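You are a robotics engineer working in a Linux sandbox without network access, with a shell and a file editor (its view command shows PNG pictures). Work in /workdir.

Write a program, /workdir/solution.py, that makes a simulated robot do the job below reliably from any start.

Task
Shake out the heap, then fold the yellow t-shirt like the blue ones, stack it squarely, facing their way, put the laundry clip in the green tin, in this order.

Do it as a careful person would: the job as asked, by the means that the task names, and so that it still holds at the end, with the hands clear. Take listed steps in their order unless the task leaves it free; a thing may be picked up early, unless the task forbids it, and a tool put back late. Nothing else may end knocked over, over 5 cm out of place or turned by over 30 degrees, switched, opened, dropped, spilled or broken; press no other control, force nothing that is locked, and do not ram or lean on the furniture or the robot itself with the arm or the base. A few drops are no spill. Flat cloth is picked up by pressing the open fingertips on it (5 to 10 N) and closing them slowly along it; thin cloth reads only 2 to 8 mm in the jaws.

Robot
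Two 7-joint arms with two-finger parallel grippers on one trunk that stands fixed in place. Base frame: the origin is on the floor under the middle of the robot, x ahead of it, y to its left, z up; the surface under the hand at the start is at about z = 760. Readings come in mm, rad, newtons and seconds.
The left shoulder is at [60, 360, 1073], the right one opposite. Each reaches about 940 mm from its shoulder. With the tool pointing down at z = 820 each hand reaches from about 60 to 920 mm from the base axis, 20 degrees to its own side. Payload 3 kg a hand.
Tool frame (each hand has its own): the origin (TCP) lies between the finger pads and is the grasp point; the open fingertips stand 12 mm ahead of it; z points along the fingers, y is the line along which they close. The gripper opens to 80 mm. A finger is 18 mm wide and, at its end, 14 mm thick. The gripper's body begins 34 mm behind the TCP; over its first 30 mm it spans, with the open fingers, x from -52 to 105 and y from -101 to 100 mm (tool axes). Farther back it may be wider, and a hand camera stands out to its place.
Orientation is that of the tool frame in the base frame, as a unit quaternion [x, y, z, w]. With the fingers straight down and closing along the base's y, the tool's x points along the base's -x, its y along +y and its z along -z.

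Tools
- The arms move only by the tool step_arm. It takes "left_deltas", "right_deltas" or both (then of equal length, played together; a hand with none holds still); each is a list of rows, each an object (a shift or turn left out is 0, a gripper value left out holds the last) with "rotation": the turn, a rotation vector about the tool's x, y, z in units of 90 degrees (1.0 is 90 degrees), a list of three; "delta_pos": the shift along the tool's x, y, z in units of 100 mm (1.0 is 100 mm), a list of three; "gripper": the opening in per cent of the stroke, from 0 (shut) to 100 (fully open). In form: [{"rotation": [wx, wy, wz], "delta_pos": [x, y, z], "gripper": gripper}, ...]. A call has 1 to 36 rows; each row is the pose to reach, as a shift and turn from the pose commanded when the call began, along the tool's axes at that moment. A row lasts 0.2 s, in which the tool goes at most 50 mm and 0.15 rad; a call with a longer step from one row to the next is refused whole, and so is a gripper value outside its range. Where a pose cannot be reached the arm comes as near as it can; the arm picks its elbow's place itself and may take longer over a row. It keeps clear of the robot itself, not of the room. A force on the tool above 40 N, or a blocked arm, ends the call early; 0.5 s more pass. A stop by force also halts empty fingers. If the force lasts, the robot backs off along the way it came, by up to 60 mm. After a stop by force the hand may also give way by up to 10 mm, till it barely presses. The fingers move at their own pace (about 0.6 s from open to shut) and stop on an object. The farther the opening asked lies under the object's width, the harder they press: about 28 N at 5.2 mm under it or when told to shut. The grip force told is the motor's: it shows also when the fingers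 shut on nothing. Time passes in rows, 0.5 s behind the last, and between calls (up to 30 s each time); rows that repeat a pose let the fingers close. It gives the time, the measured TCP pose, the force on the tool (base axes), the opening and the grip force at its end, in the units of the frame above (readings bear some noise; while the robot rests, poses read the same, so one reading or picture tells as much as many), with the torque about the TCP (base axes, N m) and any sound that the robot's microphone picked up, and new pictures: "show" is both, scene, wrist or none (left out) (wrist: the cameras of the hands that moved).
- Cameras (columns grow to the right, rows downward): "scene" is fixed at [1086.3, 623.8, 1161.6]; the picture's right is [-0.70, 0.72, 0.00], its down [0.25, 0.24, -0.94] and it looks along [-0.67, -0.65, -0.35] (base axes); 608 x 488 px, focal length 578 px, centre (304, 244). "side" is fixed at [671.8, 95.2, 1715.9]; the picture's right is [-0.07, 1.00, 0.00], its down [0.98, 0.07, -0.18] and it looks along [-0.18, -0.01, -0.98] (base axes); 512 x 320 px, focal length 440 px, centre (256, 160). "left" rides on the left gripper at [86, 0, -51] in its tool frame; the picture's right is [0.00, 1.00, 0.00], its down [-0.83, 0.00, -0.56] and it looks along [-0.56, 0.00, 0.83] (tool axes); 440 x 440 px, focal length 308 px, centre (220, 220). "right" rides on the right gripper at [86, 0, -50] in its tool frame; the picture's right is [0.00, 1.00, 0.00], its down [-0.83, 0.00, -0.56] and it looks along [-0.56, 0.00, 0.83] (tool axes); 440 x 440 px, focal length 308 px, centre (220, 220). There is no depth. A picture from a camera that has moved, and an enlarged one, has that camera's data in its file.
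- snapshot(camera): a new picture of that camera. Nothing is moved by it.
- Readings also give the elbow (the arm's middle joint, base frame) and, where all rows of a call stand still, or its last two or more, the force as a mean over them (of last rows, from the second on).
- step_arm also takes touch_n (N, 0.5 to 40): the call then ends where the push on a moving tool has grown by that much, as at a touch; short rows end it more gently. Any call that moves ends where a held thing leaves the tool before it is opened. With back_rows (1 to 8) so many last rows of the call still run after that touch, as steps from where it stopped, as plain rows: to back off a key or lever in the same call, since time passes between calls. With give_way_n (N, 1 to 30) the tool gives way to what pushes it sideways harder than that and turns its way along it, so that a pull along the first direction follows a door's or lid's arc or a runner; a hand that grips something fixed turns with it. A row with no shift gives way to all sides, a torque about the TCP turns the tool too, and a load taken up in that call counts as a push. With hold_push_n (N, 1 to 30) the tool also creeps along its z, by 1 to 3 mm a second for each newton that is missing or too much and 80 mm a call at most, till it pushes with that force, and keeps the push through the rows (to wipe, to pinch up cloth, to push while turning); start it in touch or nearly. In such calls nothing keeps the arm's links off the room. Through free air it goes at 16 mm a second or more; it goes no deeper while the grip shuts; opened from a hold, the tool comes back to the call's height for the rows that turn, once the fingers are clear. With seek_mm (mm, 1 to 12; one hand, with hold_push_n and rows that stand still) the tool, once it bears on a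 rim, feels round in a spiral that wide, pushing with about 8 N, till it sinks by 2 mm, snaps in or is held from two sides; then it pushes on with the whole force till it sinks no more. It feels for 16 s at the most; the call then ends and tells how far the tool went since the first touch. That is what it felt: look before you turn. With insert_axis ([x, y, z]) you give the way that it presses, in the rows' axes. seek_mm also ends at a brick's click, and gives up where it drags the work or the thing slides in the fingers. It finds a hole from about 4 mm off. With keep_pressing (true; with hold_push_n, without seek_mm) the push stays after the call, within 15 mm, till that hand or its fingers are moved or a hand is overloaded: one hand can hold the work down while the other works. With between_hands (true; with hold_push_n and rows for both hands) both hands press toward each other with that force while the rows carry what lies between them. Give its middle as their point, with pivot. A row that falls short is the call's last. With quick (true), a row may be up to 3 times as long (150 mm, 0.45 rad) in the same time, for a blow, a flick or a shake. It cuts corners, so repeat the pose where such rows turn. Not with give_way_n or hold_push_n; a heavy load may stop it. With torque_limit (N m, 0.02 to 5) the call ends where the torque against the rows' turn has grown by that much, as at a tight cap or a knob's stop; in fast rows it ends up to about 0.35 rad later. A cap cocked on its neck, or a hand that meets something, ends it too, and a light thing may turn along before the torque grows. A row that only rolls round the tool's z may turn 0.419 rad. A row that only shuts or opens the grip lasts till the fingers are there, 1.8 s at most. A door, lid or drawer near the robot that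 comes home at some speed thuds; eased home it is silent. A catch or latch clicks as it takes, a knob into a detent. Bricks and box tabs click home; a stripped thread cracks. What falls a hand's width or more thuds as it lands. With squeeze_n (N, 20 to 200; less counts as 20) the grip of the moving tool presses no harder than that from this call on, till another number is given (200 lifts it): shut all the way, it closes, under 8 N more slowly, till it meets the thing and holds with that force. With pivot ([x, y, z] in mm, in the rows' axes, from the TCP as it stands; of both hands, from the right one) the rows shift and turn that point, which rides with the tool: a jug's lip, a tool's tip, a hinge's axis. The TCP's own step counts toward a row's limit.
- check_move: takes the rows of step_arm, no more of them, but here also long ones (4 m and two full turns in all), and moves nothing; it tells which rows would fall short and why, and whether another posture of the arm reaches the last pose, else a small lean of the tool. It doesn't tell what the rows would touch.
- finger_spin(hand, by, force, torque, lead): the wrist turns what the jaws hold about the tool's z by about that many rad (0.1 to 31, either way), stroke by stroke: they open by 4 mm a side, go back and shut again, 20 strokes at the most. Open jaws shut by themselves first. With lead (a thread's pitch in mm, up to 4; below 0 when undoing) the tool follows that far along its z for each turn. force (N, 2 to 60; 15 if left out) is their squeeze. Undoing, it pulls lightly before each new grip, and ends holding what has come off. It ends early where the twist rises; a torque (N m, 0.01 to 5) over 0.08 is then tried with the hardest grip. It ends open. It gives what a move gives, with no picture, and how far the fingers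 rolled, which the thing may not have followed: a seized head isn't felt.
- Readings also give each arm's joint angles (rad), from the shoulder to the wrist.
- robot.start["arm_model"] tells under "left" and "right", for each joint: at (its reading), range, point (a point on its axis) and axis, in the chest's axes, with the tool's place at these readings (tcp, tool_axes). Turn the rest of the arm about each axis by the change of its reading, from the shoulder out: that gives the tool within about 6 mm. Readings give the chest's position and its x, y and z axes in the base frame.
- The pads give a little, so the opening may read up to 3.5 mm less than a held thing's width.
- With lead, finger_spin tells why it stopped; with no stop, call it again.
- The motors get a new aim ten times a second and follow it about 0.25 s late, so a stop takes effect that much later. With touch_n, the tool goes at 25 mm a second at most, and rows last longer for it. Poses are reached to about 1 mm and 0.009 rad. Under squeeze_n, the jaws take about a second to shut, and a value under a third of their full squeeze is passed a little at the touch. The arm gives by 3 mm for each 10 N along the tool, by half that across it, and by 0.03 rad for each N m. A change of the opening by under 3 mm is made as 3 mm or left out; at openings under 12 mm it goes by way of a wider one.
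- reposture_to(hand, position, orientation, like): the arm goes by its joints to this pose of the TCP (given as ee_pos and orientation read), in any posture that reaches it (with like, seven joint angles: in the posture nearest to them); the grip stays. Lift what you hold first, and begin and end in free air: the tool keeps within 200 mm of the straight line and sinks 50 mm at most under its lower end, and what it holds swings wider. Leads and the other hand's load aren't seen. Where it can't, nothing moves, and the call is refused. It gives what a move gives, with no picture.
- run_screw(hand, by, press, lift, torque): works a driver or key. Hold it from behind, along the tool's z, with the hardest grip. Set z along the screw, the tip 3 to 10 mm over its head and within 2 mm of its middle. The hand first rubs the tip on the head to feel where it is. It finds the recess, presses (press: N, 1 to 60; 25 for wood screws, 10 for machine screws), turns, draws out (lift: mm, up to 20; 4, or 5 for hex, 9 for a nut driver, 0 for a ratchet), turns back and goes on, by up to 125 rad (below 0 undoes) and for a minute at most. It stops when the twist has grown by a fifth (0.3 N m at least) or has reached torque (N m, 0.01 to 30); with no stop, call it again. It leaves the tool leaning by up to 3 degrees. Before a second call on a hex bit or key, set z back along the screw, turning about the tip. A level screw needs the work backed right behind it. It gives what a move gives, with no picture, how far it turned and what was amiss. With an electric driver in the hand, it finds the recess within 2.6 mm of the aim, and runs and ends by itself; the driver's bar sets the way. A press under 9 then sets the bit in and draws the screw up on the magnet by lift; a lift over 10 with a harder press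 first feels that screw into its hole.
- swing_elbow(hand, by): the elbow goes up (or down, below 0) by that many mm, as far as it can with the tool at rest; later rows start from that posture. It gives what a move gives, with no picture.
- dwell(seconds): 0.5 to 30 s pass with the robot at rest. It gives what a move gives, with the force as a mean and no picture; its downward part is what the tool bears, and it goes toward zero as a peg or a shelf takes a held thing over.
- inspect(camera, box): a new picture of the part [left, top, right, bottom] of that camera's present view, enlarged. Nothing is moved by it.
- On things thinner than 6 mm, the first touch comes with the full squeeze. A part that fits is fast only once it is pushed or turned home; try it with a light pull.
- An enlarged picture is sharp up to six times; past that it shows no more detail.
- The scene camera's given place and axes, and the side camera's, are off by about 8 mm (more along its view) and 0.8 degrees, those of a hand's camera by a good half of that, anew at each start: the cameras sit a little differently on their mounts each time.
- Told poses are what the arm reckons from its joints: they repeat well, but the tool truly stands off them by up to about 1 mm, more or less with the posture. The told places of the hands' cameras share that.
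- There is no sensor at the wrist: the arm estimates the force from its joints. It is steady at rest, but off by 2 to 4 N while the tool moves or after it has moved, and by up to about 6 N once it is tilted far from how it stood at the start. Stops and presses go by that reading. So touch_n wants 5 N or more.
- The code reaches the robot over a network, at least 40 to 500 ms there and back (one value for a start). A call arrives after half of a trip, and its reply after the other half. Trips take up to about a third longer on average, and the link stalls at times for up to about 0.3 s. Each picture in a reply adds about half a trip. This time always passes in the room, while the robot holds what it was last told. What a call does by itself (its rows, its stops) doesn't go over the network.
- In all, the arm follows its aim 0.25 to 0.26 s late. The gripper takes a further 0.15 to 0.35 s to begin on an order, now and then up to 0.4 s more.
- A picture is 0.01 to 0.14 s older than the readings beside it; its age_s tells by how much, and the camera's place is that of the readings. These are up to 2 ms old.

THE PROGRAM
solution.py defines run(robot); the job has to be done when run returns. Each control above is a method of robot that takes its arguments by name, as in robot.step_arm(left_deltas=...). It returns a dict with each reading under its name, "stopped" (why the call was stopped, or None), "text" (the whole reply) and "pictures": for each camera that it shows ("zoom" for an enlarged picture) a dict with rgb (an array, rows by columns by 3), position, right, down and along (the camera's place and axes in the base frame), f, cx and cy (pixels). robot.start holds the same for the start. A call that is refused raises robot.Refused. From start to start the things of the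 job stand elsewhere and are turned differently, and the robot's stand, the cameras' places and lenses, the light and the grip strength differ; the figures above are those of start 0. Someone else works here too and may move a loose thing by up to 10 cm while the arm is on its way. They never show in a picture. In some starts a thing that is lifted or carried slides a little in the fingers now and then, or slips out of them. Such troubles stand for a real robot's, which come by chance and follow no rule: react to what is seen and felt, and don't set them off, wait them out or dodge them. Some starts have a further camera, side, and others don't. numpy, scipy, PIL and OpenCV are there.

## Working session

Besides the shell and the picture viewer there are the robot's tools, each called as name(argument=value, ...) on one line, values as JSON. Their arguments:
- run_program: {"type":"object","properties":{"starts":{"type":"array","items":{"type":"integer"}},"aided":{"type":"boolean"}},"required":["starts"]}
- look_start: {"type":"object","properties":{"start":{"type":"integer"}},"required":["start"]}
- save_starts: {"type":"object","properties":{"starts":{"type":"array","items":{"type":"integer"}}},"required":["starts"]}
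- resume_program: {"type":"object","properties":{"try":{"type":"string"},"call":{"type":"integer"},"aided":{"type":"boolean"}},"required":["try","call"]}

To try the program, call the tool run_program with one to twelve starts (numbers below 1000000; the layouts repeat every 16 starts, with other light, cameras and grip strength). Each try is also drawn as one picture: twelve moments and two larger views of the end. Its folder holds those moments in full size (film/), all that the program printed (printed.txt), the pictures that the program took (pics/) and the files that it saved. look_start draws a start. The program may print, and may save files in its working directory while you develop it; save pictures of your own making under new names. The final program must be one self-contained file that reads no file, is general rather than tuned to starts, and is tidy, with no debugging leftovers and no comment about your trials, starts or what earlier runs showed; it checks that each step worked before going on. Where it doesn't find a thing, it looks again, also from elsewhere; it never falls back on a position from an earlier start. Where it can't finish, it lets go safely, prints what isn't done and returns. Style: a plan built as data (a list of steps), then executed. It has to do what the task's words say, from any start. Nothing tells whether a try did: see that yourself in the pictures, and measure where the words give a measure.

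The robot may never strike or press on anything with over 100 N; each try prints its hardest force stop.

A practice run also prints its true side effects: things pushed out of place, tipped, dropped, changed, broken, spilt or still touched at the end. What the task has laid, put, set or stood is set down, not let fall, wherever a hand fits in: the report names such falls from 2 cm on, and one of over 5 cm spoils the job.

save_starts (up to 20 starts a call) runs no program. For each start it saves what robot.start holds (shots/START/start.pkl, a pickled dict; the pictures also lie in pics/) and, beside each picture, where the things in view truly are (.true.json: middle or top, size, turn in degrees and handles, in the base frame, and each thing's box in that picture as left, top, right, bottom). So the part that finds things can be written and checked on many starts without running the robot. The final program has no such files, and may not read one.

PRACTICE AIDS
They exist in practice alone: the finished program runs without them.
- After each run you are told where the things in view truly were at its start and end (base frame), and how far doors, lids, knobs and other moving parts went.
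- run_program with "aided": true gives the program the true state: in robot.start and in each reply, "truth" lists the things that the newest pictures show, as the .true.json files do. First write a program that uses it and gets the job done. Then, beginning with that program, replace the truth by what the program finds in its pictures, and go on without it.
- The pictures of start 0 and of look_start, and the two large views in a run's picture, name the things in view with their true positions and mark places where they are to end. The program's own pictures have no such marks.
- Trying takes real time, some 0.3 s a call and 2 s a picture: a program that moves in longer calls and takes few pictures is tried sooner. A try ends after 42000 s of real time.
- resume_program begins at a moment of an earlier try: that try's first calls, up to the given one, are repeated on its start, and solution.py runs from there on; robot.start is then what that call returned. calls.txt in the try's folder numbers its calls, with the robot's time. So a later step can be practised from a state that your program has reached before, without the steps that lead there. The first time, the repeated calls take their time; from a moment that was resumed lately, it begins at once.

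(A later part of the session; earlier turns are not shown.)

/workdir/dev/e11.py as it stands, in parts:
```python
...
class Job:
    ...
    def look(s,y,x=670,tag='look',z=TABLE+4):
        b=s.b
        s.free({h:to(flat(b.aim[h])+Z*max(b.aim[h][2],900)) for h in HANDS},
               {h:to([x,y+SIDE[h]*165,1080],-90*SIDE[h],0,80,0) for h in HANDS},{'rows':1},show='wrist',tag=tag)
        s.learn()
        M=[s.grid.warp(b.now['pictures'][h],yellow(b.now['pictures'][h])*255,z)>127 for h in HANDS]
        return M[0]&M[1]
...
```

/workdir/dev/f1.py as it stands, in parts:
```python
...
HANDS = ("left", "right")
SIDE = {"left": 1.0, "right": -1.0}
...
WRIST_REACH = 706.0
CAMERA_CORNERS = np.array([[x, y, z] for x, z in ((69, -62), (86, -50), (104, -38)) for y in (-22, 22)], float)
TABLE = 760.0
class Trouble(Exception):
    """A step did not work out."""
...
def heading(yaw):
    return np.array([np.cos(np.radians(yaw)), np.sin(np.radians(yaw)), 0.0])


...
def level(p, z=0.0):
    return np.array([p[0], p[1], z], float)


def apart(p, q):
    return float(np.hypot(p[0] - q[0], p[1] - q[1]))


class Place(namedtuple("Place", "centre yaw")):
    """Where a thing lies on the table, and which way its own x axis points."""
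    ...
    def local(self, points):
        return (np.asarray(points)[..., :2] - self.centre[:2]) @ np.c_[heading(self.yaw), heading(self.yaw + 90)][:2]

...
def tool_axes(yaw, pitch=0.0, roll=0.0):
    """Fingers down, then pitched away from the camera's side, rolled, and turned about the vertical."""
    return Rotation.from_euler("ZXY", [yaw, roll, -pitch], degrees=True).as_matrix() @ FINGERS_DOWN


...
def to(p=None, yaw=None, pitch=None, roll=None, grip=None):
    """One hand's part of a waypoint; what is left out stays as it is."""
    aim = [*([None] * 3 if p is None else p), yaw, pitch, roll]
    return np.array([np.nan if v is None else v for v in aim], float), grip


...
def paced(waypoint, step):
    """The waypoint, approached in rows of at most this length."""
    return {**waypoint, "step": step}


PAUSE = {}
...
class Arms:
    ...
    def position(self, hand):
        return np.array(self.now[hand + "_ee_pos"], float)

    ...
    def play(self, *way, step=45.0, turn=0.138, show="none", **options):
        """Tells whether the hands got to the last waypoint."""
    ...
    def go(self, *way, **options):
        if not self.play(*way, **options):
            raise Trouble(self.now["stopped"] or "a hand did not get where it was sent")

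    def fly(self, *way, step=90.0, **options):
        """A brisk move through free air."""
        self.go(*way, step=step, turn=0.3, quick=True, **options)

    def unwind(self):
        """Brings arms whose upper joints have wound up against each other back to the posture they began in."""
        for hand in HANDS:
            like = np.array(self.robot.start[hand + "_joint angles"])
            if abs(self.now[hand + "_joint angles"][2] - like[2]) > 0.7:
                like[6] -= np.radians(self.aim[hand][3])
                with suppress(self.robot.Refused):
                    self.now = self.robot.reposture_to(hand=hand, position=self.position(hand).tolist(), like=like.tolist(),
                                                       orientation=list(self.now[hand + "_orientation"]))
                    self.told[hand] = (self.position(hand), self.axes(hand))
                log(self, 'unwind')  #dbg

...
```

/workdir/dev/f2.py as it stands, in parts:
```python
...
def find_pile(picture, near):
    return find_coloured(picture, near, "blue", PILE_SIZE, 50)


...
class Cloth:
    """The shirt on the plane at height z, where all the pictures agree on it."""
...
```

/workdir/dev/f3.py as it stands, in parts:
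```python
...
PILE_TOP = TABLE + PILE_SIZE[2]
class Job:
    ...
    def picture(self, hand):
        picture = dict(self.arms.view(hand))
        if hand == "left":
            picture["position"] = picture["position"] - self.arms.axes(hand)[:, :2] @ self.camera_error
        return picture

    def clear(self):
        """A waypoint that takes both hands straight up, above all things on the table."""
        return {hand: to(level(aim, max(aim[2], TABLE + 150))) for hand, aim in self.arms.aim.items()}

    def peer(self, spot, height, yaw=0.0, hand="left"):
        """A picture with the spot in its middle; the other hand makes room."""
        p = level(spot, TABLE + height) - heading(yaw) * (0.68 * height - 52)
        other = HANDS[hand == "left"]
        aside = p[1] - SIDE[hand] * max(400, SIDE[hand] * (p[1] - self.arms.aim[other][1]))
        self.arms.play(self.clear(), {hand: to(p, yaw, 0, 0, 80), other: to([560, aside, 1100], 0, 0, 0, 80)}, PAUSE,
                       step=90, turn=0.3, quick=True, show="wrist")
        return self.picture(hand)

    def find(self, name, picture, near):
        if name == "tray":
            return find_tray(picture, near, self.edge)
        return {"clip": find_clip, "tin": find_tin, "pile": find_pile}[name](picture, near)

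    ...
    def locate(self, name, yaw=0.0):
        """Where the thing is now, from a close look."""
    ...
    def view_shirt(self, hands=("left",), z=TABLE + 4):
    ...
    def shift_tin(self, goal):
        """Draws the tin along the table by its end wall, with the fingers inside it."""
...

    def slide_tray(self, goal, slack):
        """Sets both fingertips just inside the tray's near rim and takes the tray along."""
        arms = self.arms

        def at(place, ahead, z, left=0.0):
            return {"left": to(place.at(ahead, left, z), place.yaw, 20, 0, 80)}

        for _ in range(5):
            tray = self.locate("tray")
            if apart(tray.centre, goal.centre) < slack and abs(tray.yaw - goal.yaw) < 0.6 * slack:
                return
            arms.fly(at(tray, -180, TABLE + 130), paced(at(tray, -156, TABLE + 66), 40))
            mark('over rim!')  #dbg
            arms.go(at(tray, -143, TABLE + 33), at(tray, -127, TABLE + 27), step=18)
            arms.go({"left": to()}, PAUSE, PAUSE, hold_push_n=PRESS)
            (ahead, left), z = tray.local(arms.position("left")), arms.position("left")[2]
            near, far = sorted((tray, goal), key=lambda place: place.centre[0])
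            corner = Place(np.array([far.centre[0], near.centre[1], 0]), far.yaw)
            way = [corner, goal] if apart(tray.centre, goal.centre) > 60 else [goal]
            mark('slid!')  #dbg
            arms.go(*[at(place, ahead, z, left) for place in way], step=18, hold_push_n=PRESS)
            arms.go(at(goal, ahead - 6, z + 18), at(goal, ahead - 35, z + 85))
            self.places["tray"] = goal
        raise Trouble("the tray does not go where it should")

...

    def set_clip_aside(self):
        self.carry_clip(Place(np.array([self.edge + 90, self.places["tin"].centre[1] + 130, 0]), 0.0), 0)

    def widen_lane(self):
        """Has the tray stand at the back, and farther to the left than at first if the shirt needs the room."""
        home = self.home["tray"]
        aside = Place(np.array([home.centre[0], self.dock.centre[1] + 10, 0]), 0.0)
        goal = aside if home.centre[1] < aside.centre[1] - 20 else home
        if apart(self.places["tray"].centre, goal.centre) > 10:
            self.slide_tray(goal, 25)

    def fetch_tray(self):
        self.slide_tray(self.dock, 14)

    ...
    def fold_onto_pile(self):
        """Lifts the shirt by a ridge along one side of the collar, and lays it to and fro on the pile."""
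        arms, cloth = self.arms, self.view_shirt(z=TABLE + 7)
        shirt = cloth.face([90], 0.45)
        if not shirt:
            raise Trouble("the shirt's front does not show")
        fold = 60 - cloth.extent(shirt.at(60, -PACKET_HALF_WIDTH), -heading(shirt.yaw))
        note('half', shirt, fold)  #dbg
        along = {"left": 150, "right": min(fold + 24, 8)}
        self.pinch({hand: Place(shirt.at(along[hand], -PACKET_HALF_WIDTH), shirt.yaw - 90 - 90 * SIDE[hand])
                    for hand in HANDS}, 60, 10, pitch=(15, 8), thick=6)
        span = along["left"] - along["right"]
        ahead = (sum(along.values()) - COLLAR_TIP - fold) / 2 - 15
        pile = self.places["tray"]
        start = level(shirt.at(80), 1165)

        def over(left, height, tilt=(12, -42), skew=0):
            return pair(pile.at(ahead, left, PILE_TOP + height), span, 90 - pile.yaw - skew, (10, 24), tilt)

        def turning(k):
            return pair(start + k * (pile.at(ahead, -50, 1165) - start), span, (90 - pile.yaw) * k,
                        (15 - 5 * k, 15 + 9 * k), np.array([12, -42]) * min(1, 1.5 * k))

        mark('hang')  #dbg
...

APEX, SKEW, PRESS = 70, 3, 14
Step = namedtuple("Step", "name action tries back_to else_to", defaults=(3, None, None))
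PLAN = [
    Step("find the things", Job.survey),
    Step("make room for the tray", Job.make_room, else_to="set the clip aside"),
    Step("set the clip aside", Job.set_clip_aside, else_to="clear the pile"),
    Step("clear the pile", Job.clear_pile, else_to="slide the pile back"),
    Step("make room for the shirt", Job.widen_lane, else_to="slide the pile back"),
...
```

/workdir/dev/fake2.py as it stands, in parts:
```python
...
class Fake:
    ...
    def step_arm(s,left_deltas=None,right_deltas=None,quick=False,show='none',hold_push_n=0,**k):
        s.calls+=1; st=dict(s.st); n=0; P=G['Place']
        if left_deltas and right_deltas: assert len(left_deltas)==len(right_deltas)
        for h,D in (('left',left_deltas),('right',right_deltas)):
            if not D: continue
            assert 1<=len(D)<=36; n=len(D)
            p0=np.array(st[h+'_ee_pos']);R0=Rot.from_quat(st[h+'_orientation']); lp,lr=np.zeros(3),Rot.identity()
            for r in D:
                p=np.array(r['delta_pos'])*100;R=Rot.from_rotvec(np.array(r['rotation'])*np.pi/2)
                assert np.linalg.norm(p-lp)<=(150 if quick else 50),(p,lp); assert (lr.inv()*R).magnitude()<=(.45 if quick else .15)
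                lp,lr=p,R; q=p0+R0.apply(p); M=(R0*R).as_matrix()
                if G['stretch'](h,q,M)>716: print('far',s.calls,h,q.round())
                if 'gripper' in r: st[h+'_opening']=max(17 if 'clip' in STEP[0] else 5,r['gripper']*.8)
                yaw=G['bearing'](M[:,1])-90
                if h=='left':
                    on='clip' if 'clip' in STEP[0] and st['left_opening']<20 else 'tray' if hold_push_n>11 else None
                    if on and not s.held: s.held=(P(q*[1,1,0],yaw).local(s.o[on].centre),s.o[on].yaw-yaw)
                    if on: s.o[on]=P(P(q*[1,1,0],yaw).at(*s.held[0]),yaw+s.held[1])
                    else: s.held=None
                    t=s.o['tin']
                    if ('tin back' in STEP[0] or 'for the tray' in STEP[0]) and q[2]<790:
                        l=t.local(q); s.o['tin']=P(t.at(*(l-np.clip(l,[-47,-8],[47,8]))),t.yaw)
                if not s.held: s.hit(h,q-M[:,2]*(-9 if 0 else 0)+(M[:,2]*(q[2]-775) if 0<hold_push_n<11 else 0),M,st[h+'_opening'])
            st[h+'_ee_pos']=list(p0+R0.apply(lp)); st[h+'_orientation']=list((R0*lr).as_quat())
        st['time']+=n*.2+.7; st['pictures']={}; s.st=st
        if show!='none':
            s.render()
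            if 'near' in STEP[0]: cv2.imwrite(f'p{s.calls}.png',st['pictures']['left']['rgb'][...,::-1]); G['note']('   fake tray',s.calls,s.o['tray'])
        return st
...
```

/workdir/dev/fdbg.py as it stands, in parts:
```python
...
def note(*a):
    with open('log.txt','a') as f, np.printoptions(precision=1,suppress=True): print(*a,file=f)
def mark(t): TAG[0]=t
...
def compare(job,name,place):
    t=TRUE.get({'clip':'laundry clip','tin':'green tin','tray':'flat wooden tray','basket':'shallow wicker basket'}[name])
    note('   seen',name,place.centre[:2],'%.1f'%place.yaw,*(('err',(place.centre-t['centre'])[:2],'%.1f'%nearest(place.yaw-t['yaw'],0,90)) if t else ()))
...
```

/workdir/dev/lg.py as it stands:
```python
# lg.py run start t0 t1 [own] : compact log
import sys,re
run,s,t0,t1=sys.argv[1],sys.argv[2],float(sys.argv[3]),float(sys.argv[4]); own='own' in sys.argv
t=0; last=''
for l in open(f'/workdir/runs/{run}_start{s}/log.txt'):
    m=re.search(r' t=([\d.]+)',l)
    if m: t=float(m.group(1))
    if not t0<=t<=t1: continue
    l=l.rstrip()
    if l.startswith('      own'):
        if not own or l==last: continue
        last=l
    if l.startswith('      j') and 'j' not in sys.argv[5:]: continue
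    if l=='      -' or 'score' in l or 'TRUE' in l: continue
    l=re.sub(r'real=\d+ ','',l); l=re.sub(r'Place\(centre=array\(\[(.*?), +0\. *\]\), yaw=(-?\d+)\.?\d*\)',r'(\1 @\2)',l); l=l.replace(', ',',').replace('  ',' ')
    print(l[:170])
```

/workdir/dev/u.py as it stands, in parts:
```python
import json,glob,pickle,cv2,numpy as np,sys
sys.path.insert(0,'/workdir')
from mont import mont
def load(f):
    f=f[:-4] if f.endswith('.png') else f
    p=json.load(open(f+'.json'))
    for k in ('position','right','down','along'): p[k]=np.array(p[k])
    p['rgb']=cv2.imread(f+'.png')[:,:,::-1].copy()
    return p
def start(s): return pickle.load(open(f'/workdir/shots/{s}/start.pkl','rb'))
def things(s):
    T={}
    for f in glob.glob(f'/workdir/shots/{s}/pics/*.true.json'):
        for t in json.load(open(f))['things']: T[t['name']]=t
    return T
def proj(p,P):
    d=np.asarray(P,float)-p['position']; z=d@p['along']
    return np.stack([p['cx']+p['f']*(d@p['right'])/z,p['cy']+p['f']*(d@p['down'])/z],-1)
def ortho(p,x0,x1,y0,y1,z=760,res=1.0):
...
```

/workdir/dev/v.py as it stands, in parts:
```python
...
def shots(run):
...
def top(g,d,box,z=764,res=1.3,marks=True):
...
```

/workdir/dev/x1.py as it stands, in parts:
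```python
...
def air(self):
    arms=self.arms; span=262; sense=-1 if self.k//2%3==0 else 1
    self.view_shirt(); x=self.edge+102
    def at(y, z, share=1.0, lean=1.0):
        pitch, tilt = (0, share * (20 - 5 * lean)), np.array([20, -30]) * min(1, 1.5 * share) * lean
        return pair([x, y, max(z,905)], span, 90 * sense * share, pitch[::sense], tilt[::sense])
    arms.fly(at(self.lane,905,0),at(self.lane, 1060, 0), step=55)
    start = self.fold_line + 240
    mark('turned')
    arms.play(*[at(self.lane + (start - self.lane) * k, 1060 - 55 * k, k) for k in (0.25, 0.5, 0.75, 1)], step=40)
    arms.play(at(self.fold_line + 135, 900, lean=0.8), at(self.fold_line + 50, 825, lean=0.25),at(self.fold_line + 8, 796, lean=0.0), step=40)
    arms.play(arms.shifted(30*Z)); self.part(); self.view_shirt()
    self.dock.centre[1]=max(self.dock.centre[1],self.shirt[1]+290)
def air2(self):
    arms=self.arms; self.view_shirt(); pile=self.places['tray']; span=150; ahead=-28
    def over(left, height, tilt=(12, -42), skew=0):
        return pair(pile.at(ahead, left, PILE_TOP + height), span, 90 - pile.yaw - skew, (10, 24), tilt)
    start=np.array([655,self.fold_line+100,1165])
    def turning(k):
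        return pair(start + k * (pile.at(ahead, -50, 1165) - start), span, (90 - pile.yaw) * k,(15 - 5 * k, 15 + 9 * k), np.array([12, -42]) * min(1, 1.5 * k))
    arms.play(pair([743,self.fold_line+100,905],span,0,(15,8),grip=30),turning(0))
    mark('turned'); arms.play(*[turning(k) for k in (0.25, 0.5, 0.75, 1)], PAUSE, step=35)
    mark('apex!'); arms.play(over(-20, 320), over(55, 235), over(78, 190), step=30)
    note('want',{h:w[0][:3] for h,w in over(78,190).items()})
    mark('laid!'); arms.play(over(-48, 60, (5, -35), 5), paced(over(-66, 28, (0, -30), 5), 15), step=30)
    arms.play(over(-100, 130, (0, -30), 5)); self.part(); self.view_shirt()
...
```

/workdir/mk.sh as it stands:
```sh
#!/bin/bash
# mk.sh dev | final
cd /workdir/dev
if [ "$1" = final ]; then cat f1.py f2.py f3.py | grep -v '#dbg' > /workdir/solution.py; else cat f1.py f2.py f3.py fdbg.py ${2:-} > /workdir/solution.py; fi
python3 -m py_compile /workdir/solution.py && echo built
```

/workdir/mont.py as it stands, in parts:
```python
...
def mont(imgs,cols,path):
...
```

View /workdir/runs/018_start4/film.png

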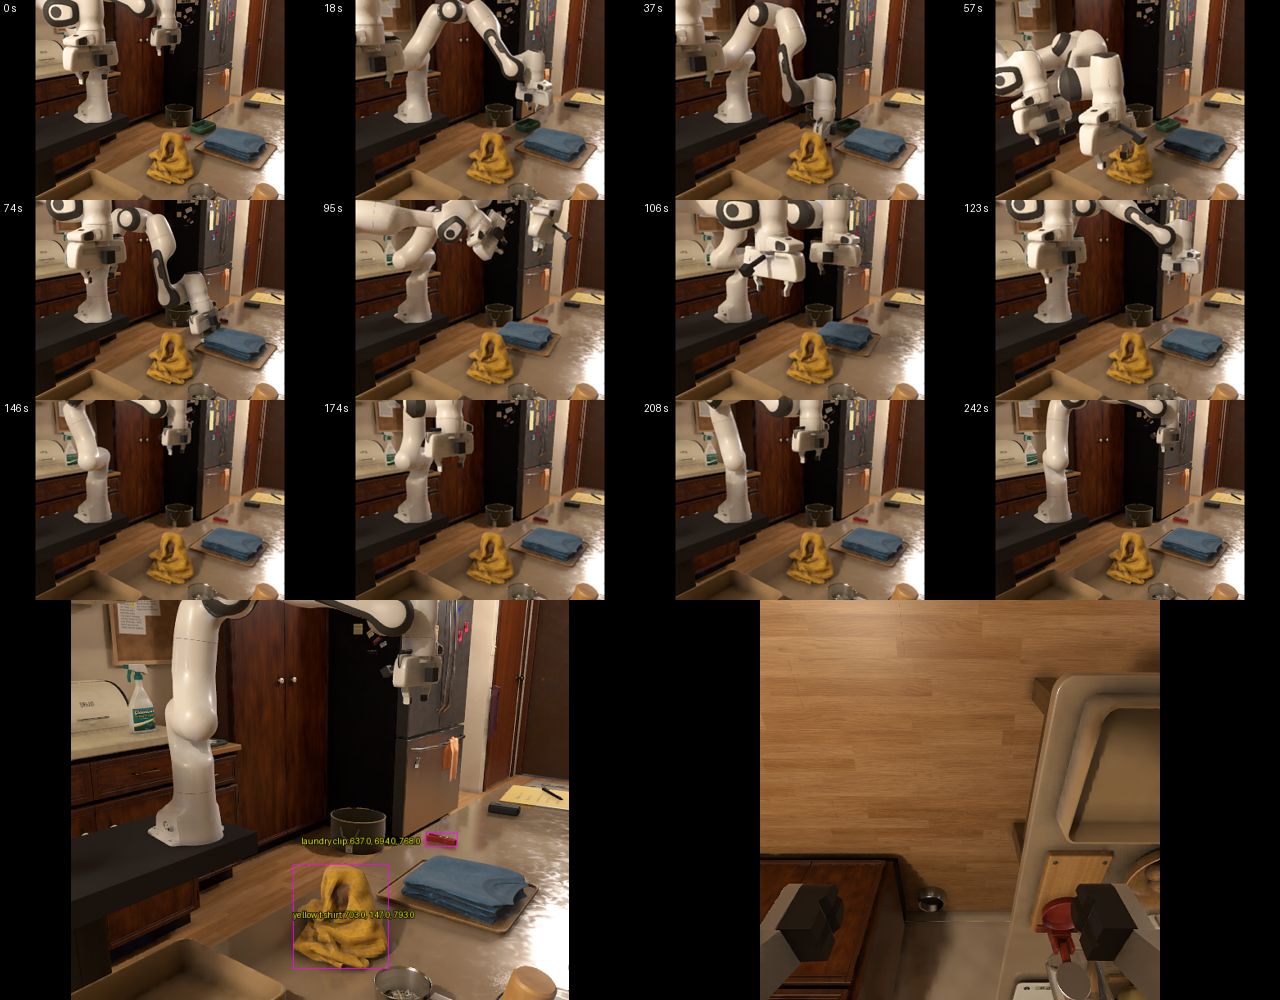

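```bash
cd /workdir/dev; python3 lg.py 018 4 50 112 j | cut -c1-130 | grep -A1 -E "^(turned|look|unwind|apex|laid|slid)|seen" | grep -v "^--"; python3 lg.py 018 4 238 250 j | cut -c1-130; for s in 0 6 9 15 12 1; do echo == $s; python3 lg.py 018 $s 0 300 j | grep -A1 -E "^(unwind|apex|turned)|FAIL.*air|^want" | grep -v "^--" | cut -c1-110; done | head -70
```

```text
turned  t=54.9 L [784,178,1004] 79.9 [1,2,0] R [523,178,1006] 79.9 [1,1,0]
   j [-0.4,0.9,0.9,1.3,-0.4,1.1,-2.8] [0.9,0.4,0.0,2.0,0.4,0.3,0.6]
look   t=63.1 L [692,300,1080] 79.9 [0,0,-1] R [692,-31,1079] 79.9 [2,0,-1]
   j [-0.4,0.3,0.5,1.7,-0.2,1.2,-1.4] [2.9,-1.0,-1.7,1.2,-1.0,1.6,-0.7]
unwind  t=68.6 L [692,299,1080] 79.9 [0,2,-1] R [692,-30,1079] 79.9 [2,-1,0]
   j [-0.4,0.3,0.5,1.7,-0.2,1.2,-1.4] [0.5,0.5,-0.0,1.3,0.0,1.3,-1.1]
  seen tray [831. 432.] 0.0 err [ 2. -4.] 0.0
.slide_tray t=73.0 L [675,431,827] 79.9 [-2,0,0] R [560,-31,1100] 79.9 [1,3,-1]
slid   t=78.4 L [588,406,778] 79.7 [12,2,29] R [560,-31,1100] 79.9 [2,2,-1]
   j [0.0,0.5,-0.1,2.5,-0.1,-0.2,0.2] [0.7,0.1,-0.1,1.8,0.0,1.2,0.6]
  seen tray [690.8 429.7] 7.2 err [ 5.8 -3.3] -2.8
STEP fold the shirt onto the pile
look   t=86.1 L [692,301,1080] 79.9 [-1,1,0] R [692,-29,1080] 79.9 [1,0,-1]
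   j [0.3,0.3,-0.2,1.7,0.1,1.2,-1.5] [0.5,0.5,0.0,1.3,-0.0,1.3,-1.1]
turned  t=94.8 L [744,386,1165] 30.1 [0,1,1] R [596,367,1167] 30.1 [1,2,1]
   j [-0.1,0.6,-0.1,0.9,0.3,1.8,-3.1] [1.0,0.9,-0.1,0.8,0.4,0.6,0.8]
apex FAIL t=97.7 L [737,428,1112] 30.1 [1,0,2] R [590,406,1115] 30.1 [1,-1,1]
   j [-0.1,0.6,-0.1,1.1,0.2,1.6,-3.2] [1.0,1.3,0.2,0.5,0.2,-0.2,0.7]
laid FAIL t=99.0 L [738,427,1103] 30.1 [0,1,2] R [590,405,1114] 30.1 [0,1,1]
   j [-0.1,0.6,-0.1,1.2,0.2,1.6,-3.2] [0.9,1.3,0.2,0.5,0.0,-0.2,0.9]
look   t=105.9 L [692,301,1079] 79.9 [-1,2,1] R [693,-30,1081] 79.9 [1,1,-1]
   j [0.4,0.3,-0.3,1.7,0.1,1.2,-1.5] [0.0,0.6,0.6,1.3,-0.4,1.4,-0.9]
  seen tray [690.8 431.7] 7.2 err [ 5.8 -1.3] -2.8
.slide_tray t=110.9 L [536,412,827] 79.9 [-2,0,0] R [560,-30,1100] 79.9 [0,-1,0]
.peer   t=239.5 L [512,759,1121] 79.9 [0,2,0] R [560,-530,1100] 79.9 [-1,2,1]
   j [-1.1,0.1,0.4,1.8,-0.1,1.2,-0.7] [-0.3,-0.1,-0.0,2.1,-0.0,1.1,-0.3]
TROUBLE the tin is not in view
.recover t=241.6 L [506,761,1121] 79.9 [0,2,-1] R [560,-530,1100] 79.9 [-1,2,1]
   j [-1.1,0.1,0.4,1.8,-0.1,1.2,-0.7] [-0.3,-0.1,-0.0,2.1,-0.0,1.1,-0.3]
== 0
turned  t=72.7 L [790,114,1006] 80.1 [0,0,1] R [528,114,1005] 80.1 [0,-1,0]
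   j [-0.3,0.9,0.9,1.2,-0.4,1.2,-2.7] [0.8,0.3,0.0,2.1,0.6,0.3,0.4]
unwind  t=86.7 L [711,30,1079] 80.1 [0,-1,0] R [712,-302,1081] 80.1 [0,0,2]
   j [0.1,0.7,0.6,1.2,-0.3,1.4,-0.9] [0.1,0.3,0.0,1.6,-0.0,1.2,-1.5]
turned  t=120.3 L [755,217,1165] 30.2 [0,0,1] R [607,192,1165] 29.4 [1,-3,1]
   j [0.1,0.7,-0.0,0.8,0.3,1.7,-2.8] [0.6,0.4,0.2,1.6,0.5,0.4,0.4]
apex   t=122.7 L [733,343,996] 30.2 [0,0,1] R [586,319,996] 29.4 [1,-2,-1]
   j [0.0,0.5,-0.1,1.5,0.3,1.3,-3.1] [0.8,0.8,0.2,1.3,0.4,0.2,0.5]
want {'left': array([733.9,342.7,996. ]),'right': array([585.9,317.9,996. ])}
laid   t=126.5 L [757,207,834] 30.2 [-1,-1,2] R [610,169,834] 29.4 [1,-2,0]
== 6
turned  t=108.5 L [527,115,1004] 79.9 [2,0,-2] R [789,114,1005] 79.9 [2,0,-1]
   j [0.4,-0.1,0.1,2.5,0.9,0.4,-0.3] [0.4,1.0,0.4,0.9,-0.0,0.9,-2.6]
unwind  t=144.6 L [707,43,1078] 79.9 [0,0,-2] R [704,-287,1080] 79.9 [1,0,1]
   j [-0.3,1.3,1.7,1.2,-1.3,1.8,-0.6] [0.1,0.3,-0.0,1.6,0.0,1.2,-1.5]
turned  t=151.4 L [748,203,1164] 30.0 [1,0,-2] R [599,186,1166] 29.7 [1,-2,-2]
   j [-0.4,1.2,1.8,0.8,-1.1,2.0,-2.5] [0.6,0.3,0.2,1.7,0.5,0.4,0.4]
apex   t=153.8 L [735,331,996] 30.0 [1,0,-3] R [586,315,997] 29.7 [2,-1,0]
   j [-0.9,1.5,1.7,1.4,-1.2,1.8,-2.5] [0.8,0.8,0.1,1.4,0.4,0.2,0.6]
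want {'left': array([734.7,330.8,996. ]),'right': array([585.6,313.8,996. ])}
laid   t=156.6 L [749,194,835] 30.0 [2,2,-2] R [604,166,833] 29.7 [1,-1,0]
unwind  t=162.7 L [706,41,1080] 79.9 [3,1,-4] R [706,-290,1079] 79.9 [-2,2,1]
   j [-0.3,1.3,1.7,1.2,-1.3,1.8,-0.6] [-0.3,0.3,0.5,1.6,-0.2,1.2,-1.4]
== 9
turned  t=72.1 L [778,115,1005] 80.0 [-1,2,-2] R [515,115,1006] 80.0 [-1,1,-1]
   j [-0.2,0.8,0.7,1.3,-0.1,1.1,-2.8] [0.7,0.2,0.1,2.1,0.5,0.2,0.4]
unwind  t=86.9 L [693,46,1080] 80.0 [0,1,-2] R [693,-282,1080] 80.0 [0,1,0]
   j [0.3,0.5,0.3,1.3,-0.1,1.3,-1.0] [0.1,0.3,0.1,1.7,-0.0,1.2,-1.4]
== 15
turned  t=61.5 L [788,115,1006] 79.8 [-1,0,0] R [526,115,1006] 80.1 [1,-1,0]
   j [-0.3,0.9,0.8,1.2,-0.3,1.1,-2.7] [0.7,0.3,0.1,2.1,0.5,0.2,0.4]
unwind  t=74.6 L [708,44,1080] 79.8 [-2,1,0] R [707,-286,1079] 80.1 [1,-2,0]
   j [0.1,0.6,0.5,1.2,-0.3,1.4,-1.0] [0.1,0.3,0.1,1.6,-0.0,1.2,-1.4]
turned  t=109.8 L [751,214,1166] 30.2 [-1,0,0] R [601,190,1164] 29.6 [1,-2,-1]
   j [0.2,0.7,-0.2,0.8,0.4,1.8,-2.9] [0.6,0.4,0.2,1.7,0.5,0.4,0.4]
apex   t=112.1 L [730,340,996] 30.2 [-1,0,1] R [580,317,996] 29.6 [1,-2,-1]
   j [0.2,0.6,-0.3,1.5,0.4,1.3,-3.2] [0.8,0.8,0.2,1.4,0.4,0.2,0.5]
want {'left': array([731.2,340.2,996. ]),'right': array([582.9,317.4,996. ])}
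laid   t=115.2 L [752,204,834] 30.2 [-1,0,0] R [606,168,834] 29.6 [1,-1,1]
== 12
turned  t=45.2 L [783,114,1005] 79.6 [0,2,0] R [522,116,1005] 80.0 [-2,1,0]
   j [-0.2,0.8,0.6,1.2,-0.1,1.1,-2.8] [0.8,0.2,0.0,2.1,0.5,0.2,0.4]
unwind  t=59.7 L [710,142,1080] 79.6 [0,1,0] R [709,-187,1080] 80.0 [0,0,0]
   j [0.1,0.4,0.2,1.5,-0.1,1.3,-1.2] [0.3,0.4,-0.0,1.5,0.0,1.2,-1.3]
unwind  t=91.7 L [704,147,1080] 79.6 [-1,0,-2] R [704,-183,1080] 80.0 [-2,0,0]
   j [-0.6,1.2,1.7,1.4,-1.2,1.7,-0.7] [0.3,0.4,0.0,1.5,0.0,1.2,-1.3]
turned  t=99.9 L [750,220,1164] 30.0 [1,1,0] R [603,192,1166] 30.4 [-1,2,-1]
   j [-0.4,1.2,1.8,0.8,-1.1,2.0,-2.4] [0.6,0.4,0.2,1.6,0.6,0.4,0.3]
apex   t=102.2 L [728,344,996] 30.0 [0,2,0] R [579,319,997] 30.4 [-2,1,0]
   j [-0.9,1.5,1.7,1.4,-1.2,1.7,-2.4] [0.8,0.8,0.2,1.4,0.5,0.2,0.4]
want {'left': array([727.3,345.3,996. ]),'right': array([579.8,318. ,996. ])}
laid   t=105.0 L [753,210,834] 30.0 [0,1,0] R [607,169,834] 30.4 [-2,2,0]
unwind  t=114.0 L [707,149,1082] 80.0 [1,1,0] R [707,-182,1079] 80.0 [-1,1,0]
   j [-0.6,1.2,1.6,1.4,-1.2,1.7,-0.7] [-0.0,0.4,0.4,1.5,-0.1,1.2,-1.2]
== 1
turned  t=34.9 L [781,141,1004] 79.7 [-1,-1,-2] R [519,141,1005] 80.1 [0,0,-1]
   j [-0.2,0.8,0.6,1.3,-0.0,1.1,-2.9] [0.8,0.3,0.1,2.1,0.4,0.2,0.5]
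unwind  t=49.3 L [705,242,1080] 79.7 [-2,-2,0] R [705,-87,1081] 80.1 [1,-1,2]
   j [0.1,0.3,0.1,1.6,-0.0,1.2,-1.4] [0.4,0.5,0.0,1.4,-0.0,1.3,-1.2]
turned  t=80.8 L [748,328,1165] 29.8 [-2,-1,-1] R [600,308,1165] 30.3 [-2,0,1]
   j [0.2,0.6,-0.3,0.9,0.4,1.8,-3.1] [0.9,0.7,0.0,1.2,0.4,0.5,0.7]
apex FAIL t=83.7 L [734,428,1046] 29.8 [-1,-3,-1] R [586,402,1050] 30.3 [-2,0,0]
   j [0.1,0.6,-0.4,1.3,0.4,1.5,-3.3] [0.9,1.5,0.3,0.4,0.0,-0.2,0.8]
want {'left': array([730.8,455.4,996. ]),'right': array([582.2,434.5,996. ])}
laid   t=87.5 L [749,318,835] 29.8 [-2,0,-1] R [603,286,835] 30.3 [-2,0,0]
```

```bash
cd /workdir/dev; cat > ed.py <<'E'
def sub(f,a,b):
    s=open(f).read(); assert s.count(a)==1,(f,a,s.count(a)); open(f,'w').write(s.replace(a,b))
def between(f,a,b,new):
    s=open(f).read(); i=s.index(a); j=s.index(b,i); open(f,'w').write(s[:i]+new+s[j:])
E
python3 - <<'E'
from ed import *
f='f3.py'
sub('f1.py','like[6] -= np.radians(self.aim[hand][3])','like[6] += SIDE[hand] * np.radians(self.aim[hand][3])')
sub('f1.py','CAMERA_CORNERS =','CAMERA = np.array([86.0, 0.0, -51.0])\nCAMERA_CORNERS =')
between(f,'    def peer(','    def find(','''    def look(self, hand, p, yaw=0.0, pitch=0.0):
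        """A picture with the hand at this pose; the other hand makes room."""
        other = HANDS[hand == "left"]
        aside = p[1] - SIDE[hand] * max(400, SIDE[hand] * (p[1] - self.arms.aim[other][1]))
        self.arms.play(self.clear(), {hand: to(p, yaw, pitch, 0, 80), other: to([560, aside, 1100], 0, 0, 0, 80)}, PAUSE,
                       step=90, turn=0.3, quick=True, show="wrist")
        return self.picture(hand)

    def peer(self, spot, height, yaw=0.0, hand="left"):
        """A slanting picture with the spot in its middle."""
        return self.look(hand, level(spot, TABLE + height) - heading(yaw) * (0.68 * height - 52), yaw)

    def view_pile(self):
        """A picture from straight above the pile."""
        mark('overlook')  #dbg
        return self.look("left", self.places["tray"].at(0, 0, PILE_TOP + 340) - tool_axes(-90, -34) @ CAMERA, -90, -34)

''')
between(f,'    def slide_tray(','    def set_clip_aside','''    def pull_tray(self, tray, goal):
        """Hooks both fingertips behind the tray's near rim, toward the side that it is to go to, and draws it."""
        arms = self.arms
        back, left = tray.local(goal.centre) * [-1, 1]
        left = np.clip(130 * left / max(back, 1), -48, 48)

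        def at(place, ahead, height):
            return {"left": to(place.at(ahead, left, TABLE + height), place.yaw, 20, 0, 80)}

        arms.fly(at(tray, -180, 130), paced(at(tray, -156, 66), 40))
        arms.go(at(tray, -143, 34), step=18)
        for ahead in (-121, -116):
            arms.go(at(tray, ahead, 29), step=12)
            mark('hooked!')  #dbg
            arms.play(at(tray, ahead, 20.5), step=5, touch_n=8)
            if arms.position("left")[2] < TABLE + 23:
                mark('slid!')  #dbg
                arms.go(at(goal, -122, 20.5), step=15)
                tray = goal
                break
        arms.go(at(tray, -121, 32), at(tray, -160, 110))
        return tray

    def push_tray(self, tray, goal):
        """Pushes the tray with both fingertips against its near wall, in line with its way."""
        ahead, left = tray.local(goal.centre)
        left = np.clip(-(135 * left + 170 * (goal.yaw - tray.yaw)) / ahead, -50, 50)

        def at(place, ahead, height):
            return {"left": to(place.at(ahead, left, TABLE + height), place.yaw, 6, 0, 80)}

        self.arms.fly(at(tray, -170, 130), paced(at(tray, -164, 55), 40))
        mark('pushed!')  #dbg
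        self.arms.go(paced(at(tray, -162, 16.5), 13), at(tray, -149, 16.5), at(goal, -149, 16.5), step=15)
        self.arms.go(at(goal, -162, 22), at(goal, -175, 110))
        return goal

    def slide_tray(self, goal, slack):
        """Pushes or pulls the tray till it stands at the goal; a way to the side takes a pull and a push."""
        for _ in range(6):
            tray = self.locate("tray")
            ahead, left = (goal.centre - tray.centre)[:2]
            if np.hypot(ahead, left) < slack and abs(tray.yaw - goal.yaw) < 0.6 * slack:
                return
            if ahead > max(abs(left), 5):
                self.places["tray"] = self.push_tray(tray, goal)
            else:
                nearer = goal.centre - X * max(0, ahead + 0.8 * abs(left))
                self.places["tray"] = self.pull_tray(tray, Place(nearer, goal.yaw))
        raise Trouble("the tray does not go where it should")

    def make_room(self):
        """Moves the tin out of the tray's way."""
        tin = self.places["tin"]
        free = max(self.dock.centre[1] + 255, self.home["tray"].centre[1] + 185)
        if tin.centre[1] < free:
            self.shift_tin(Place(np.array([tin.centre[0], free + 20, 0]), tin.yaw))

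''')
between(f,'    def widen_lane','    def fetch_tray','''    def widen_lane(self):
        """Has the tray stand back from the shirt's room, and farther to the left than at first if need be."""
        goal = self.home["tray"]
        if goal.centre[1] < self.dock.centre[1] - 10:
            goal = Place(self.dock.centre + [50, 20, 0], 5.0)
        if apart(self.places["tray"].centre, goal.centre) > 10:
            self.slide_tray(goal, 30)

''')
sub(f,'self.slide_tray(self.dock, 14)','self.slide_tray(self.dock, 18)')
sub(f,'''        arms, cloth = self.arms, self.view_shirt(z=TABLE + 7)
''','''        pile = self.places["pile"] = find_pile(self.view_pile(), self.places["tray"].centre) or self.places["tray"]
        compare(self, 'pile', pile)  #dbg
        arms, cloth = self.arms, self.view_shirt(z=TABLE + 7)
''')
sub(f,'''/ 2 - 15
        pile = self.places["tray"]
''','''/ 2 - 10
''')
sub(f,'''        pile = self.places["tray"]
        cloth = self.view_shirt(HANDS, PILE_TOP + 14)
        low,''','''        pile = self.places["pile"]
        cloth = Cloth([self.view_pile()], pile.centre, PILE_TOP + 14, self.edge)
        low,''')
sub(f,'APEX, SKEW, PRESS = 70, 3, 14','APEX, SKEW = 70, 3')
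sub('fdbg.py',"{'clip':'laundry clip',","{'pile':'folded blue t-shirt','clip':'laundry clip',")
sub('x1.py',"""    self.dock.centre[1]=max(self.dock.centre[1],self.shirt[1]+290)
""","")
sub('x1.py',"arms=self.arms; self.view_shirt(); pile=self.places['tray'];","arms=self.arms; pile=find_pile(self.view_pile(),self.places['tray'].centre); compare(self,'pile',pile); note('low',TRUE['low']['centre']); self.view_shirt();")
E
cat >> x1.py <<'E'
def clear_heap(self):
    if self.shirt[1]<60: return
    arms=self.arms; y=self.shirt[1]
    arms.fly(self.clear(),{'left':to([700,y+170,950],-90,0,0,80),'right':to([560,-450,1100],0,0,0,80)})
    arms.play({'left':to([700,y+140,778])},{'left':to([700,y+15,778])},{'left':to([700,y+40,950])},step=40)
    self.shirt[1]-=90
PLAN.insert(5,Step('heap',clear_heap,1))
E
cd ..; ./mk.sh dev x1.py; cd dev; python3 - <<'E'
from ed import *
sub('fake2.py',"'tray' if hold_push_n>11 else None","'tray' if STEP[0] in('make room for the shirt','bring the pile near','slide the pile back') and q[2]<781 else None")
E
python3 fake2.py 0 1 4 9; grep -i trouble /tmp/fk/log.txt | sort | uniq -c
python3 - <<'E'
from u import *
import v
ims=[]
for s in (4,):
    for d,g in v.shots(f'/workdir/runs/018_start{s}'):
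        if 'left' in g and d['L'][1]>700 and d['L'][2]>1100: ims.append(v.top({'left':g['left']},d,(520,1100,450,1100),res=1.3,marks=False)); break
mont(ims,1,'/workdir/pics/a.png')
E
```

```text
built
  HIT make room for the shirt left finger pile [746. 196. 789.] by 25
  HIT bring the pile near left finger pile [633. 228. 789.] by 25Traceback (most recent call last):
  File "/workdir/dev/fake2.py", line 79, in <module>
    f=Fake(n); G['run'](f); print(n,'calls',f.calls,'time %.0f'%f.st['time'])
               ~~~~~~~~^^^
  File "<string>", line 1031, in run
  File "/workdir/dev/fake2.py", line 75, in act
    def act(job): STEP[:]=step.name,f.st['time']; JOB[0]=job; step.action(job)
                                                              ~~~~~~~~~~~^^^^^
  File "<string>", line 1101, in air2
KeyError: 'low'
```

```bash
cd /workdir/dev; sed -i "s/note('low',TRUE\['low'\]\['centre'\])/note('low',TRUE.get('low',{}).get('centre'))/" x1.py; cd ..; ./mk.sh dev x1.py; cd dev; python3 fake2.py 0 1 4 9; grep -i trouble /tmp/fk/log.txt | sort | uniq -c
```

```text
built
  HIT make room for the shirt left finger pile [746. 196. 789.] by 25
  HIT bring the pile near left finger pile [633. 228. 789.] by 25
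  HIT fold the shirt onto the pile right finger pile [559. 162. 834.] by -1
  HIT slide the pile back left finger pile [524. 280. 815.] by 2
0 calls 74 time 138
  HIT bring the pile near left finger pile [709. 329. 789.] by 25
  HIT fold the shirt onto the pile right finger pile [558. 197. 834.] by -1
  HIT slide the pile back left finger pile [539. 217. 815.] by 2
1 calls 72 time 133
  HIT bring the pile near left finger pile [706. 389. 789.] by 25
  HIT fold the shirt onto the pile right finger pile [559. 233. 834.] by -1
  HIT slide the pile back left finger pile [540. 251. 815.] by 2
4 calls 74 time 137
  HIT make room for the shirt left finger pile [714. 273. 789.] by 25
  HIT bring the pile near left finger pile [635. 231. 789.] by 25
  HIT fold the shirt onto the pile right finger pile [614. 172. 834.] by -1
9 calls 67 time 126
```

View /workdir/pics/a.png

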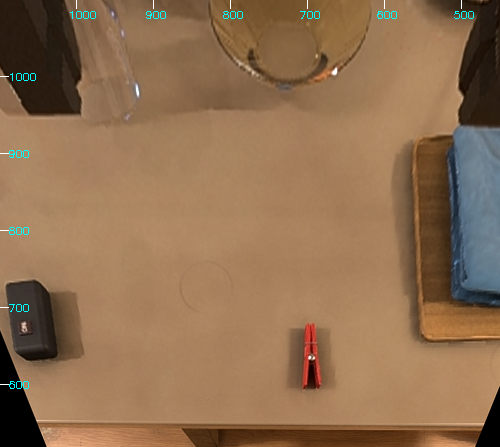

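```bash
cd /workdir/dev; python3 fake2.py 1 >/dev/null; grep -E "seen (tray|pile)|^(STEP|hooked|slid|pushed|edge)" /tmp/fk/log.txt | cut -c1-90
```

```text
STEP find the things
   seen tray [834.2 387.6] 1.8
edge 557.2 rim -121.2607084019769 fold -89.2607084019769 shirt [691.3  97.7]
STEP make room for the tray
STEP set the clip aside
STEP clear the pile
STEP make room for the shirt
STEP heap
STEP fold the shirt across
STEP bring the pile near
   seen tray [828.2 381.6] 2.2
hooked    t=56.9 real=1 L [709, 329, 780] 80.0 [0, 0, 0] R [560, -94, 1100] 80.0 [0, 0, 0]
slid      t=59.8 real=1 L [590, 227, 780] 80.0 [0, 0, 0] R [560, -94, 1100] 80.0 [0, 0, 0]
   seen tray [756.2 305.7] 10.5
hooked    t=67.4 real=1 L [637, 284, 780] 80.0 [0, 0, 0] R [560, -122, 1100] 80.0 [0, 0, 0
slid      t=68.9 real=1 L [582, 275, 780] 80.0 [0, 0, 0] R [560, -122, 1100] 80.0 [0, 0, 0
   seen tray [690.2 291.7] 9.5
STEP fold the shirt onto the pile
   seen pile [647.7 285.5] 9.3
STEP slide the pile back
   seen tray [692.2 293.7] 9.5
pushed    t=101.1 real=2 L [687, 333, 776] 80.0 [0, 0, 0] R [560, -148, 1100] 80.0 [0, 0, 
   seen tray [800.2 385.6] 1.5
pushed    t=107.1 real=3 L [685, 377, 776] 80.0 [0, 0, 0] R [560, -148, 1100] 80.0 [0, 0, 
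   seen tray [846.2 387.6] 1.5
STEP put the tin back
STEP put the clip in the tin
```

```bash
cd /workdir/dev; sed -i "s/if 'near' in STEP\[0\]: cv2/if 'onto' in STEP[0]: cv2/" fake2.py; rm -f /tmp/fk/*.png; python3 fake2.py 1 >/dev/null; grep -A3 -B1 -E "fake tray" /tmp/fk/log.txt | head -12 | cut -c1-150; ls /tmp/fk; cp /tmp/fk/$(ls /tmp/fk | grep png | sort | head -1) ../pics/a.png
```

```text
STEP fold the shirt onto the pile
   fake tray 42 Place(centre=array([648.1, 285.5,   0. ]), yaw=9.250000000000014)
overlook  t=74.0 real=3 L [690, 249, 1056] 80.0 [0, 0, 0] R [560, -151, 1100] 80.0 [0, 0, 0] 
      -
      j [-0.1, -0.2, -0.0, 2.2, -0.0, 1.2, -0.2] [0.5, 0.4, 0.1, 1.7, -0.0, 1.1, 0.6]
--
low None
   fake tray 43 Place(centre=array([648.1, 285.5,   0. ]), yaw=9.250000000000014)
look      t=76.3 real=3 L [654, 182, 1080] 80.0 [0, 0, 0] R [654, -148, 1080] 80.0 [0, 0, 0] 
      -
      j [-0.1, -0.2, -0.0, 2.2, -0.0, 1.2, -0.2] [0.5, 0.4, 0.1, 1.7, -0.0, 1.1, 0.6]
--
log.txt
p42.png
p43.png
p46.png
p47.png
p50.png
```

```bash
cd /workdir/dev; python3 - <<'E'
from ed import *
sub('f3.py','''            if ahead > max(abs(left), 5):
                self.places["tray"] = self.push_tray(tray, goal)
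            else:
                nearer = goal.centre - X * max(0, ahead + 0.8 * abs(left))
                self.places["tray"] = self.pull_tray(tray, Place(nearer, goal.yaw))
''','''            nearer = goal.centre - X * max(0, ahead + 0.7 * abs(left))
            if ahead > max(abs(left), 5):
                self.places["tray"] = self.push_tray(tray, goal)
            elif nearer[0] < self.dock.centre[0] - 12:
                self.places["tray"] = self.push_tray(tray, Place(tray.centre + X * (abs(left) + 10), goal.yaw))
            else:
                self.places["tray"] = self.pull_tray(tray, Place(nearer, goal.yaw))
''')
E
cd ..; ./mk.sh dev x1.py; cd dev; python3 fake2.py 0 4 | grep -v HIT
```

```text
built
0 calls 74 time 138
4 calls 74 time 137
```

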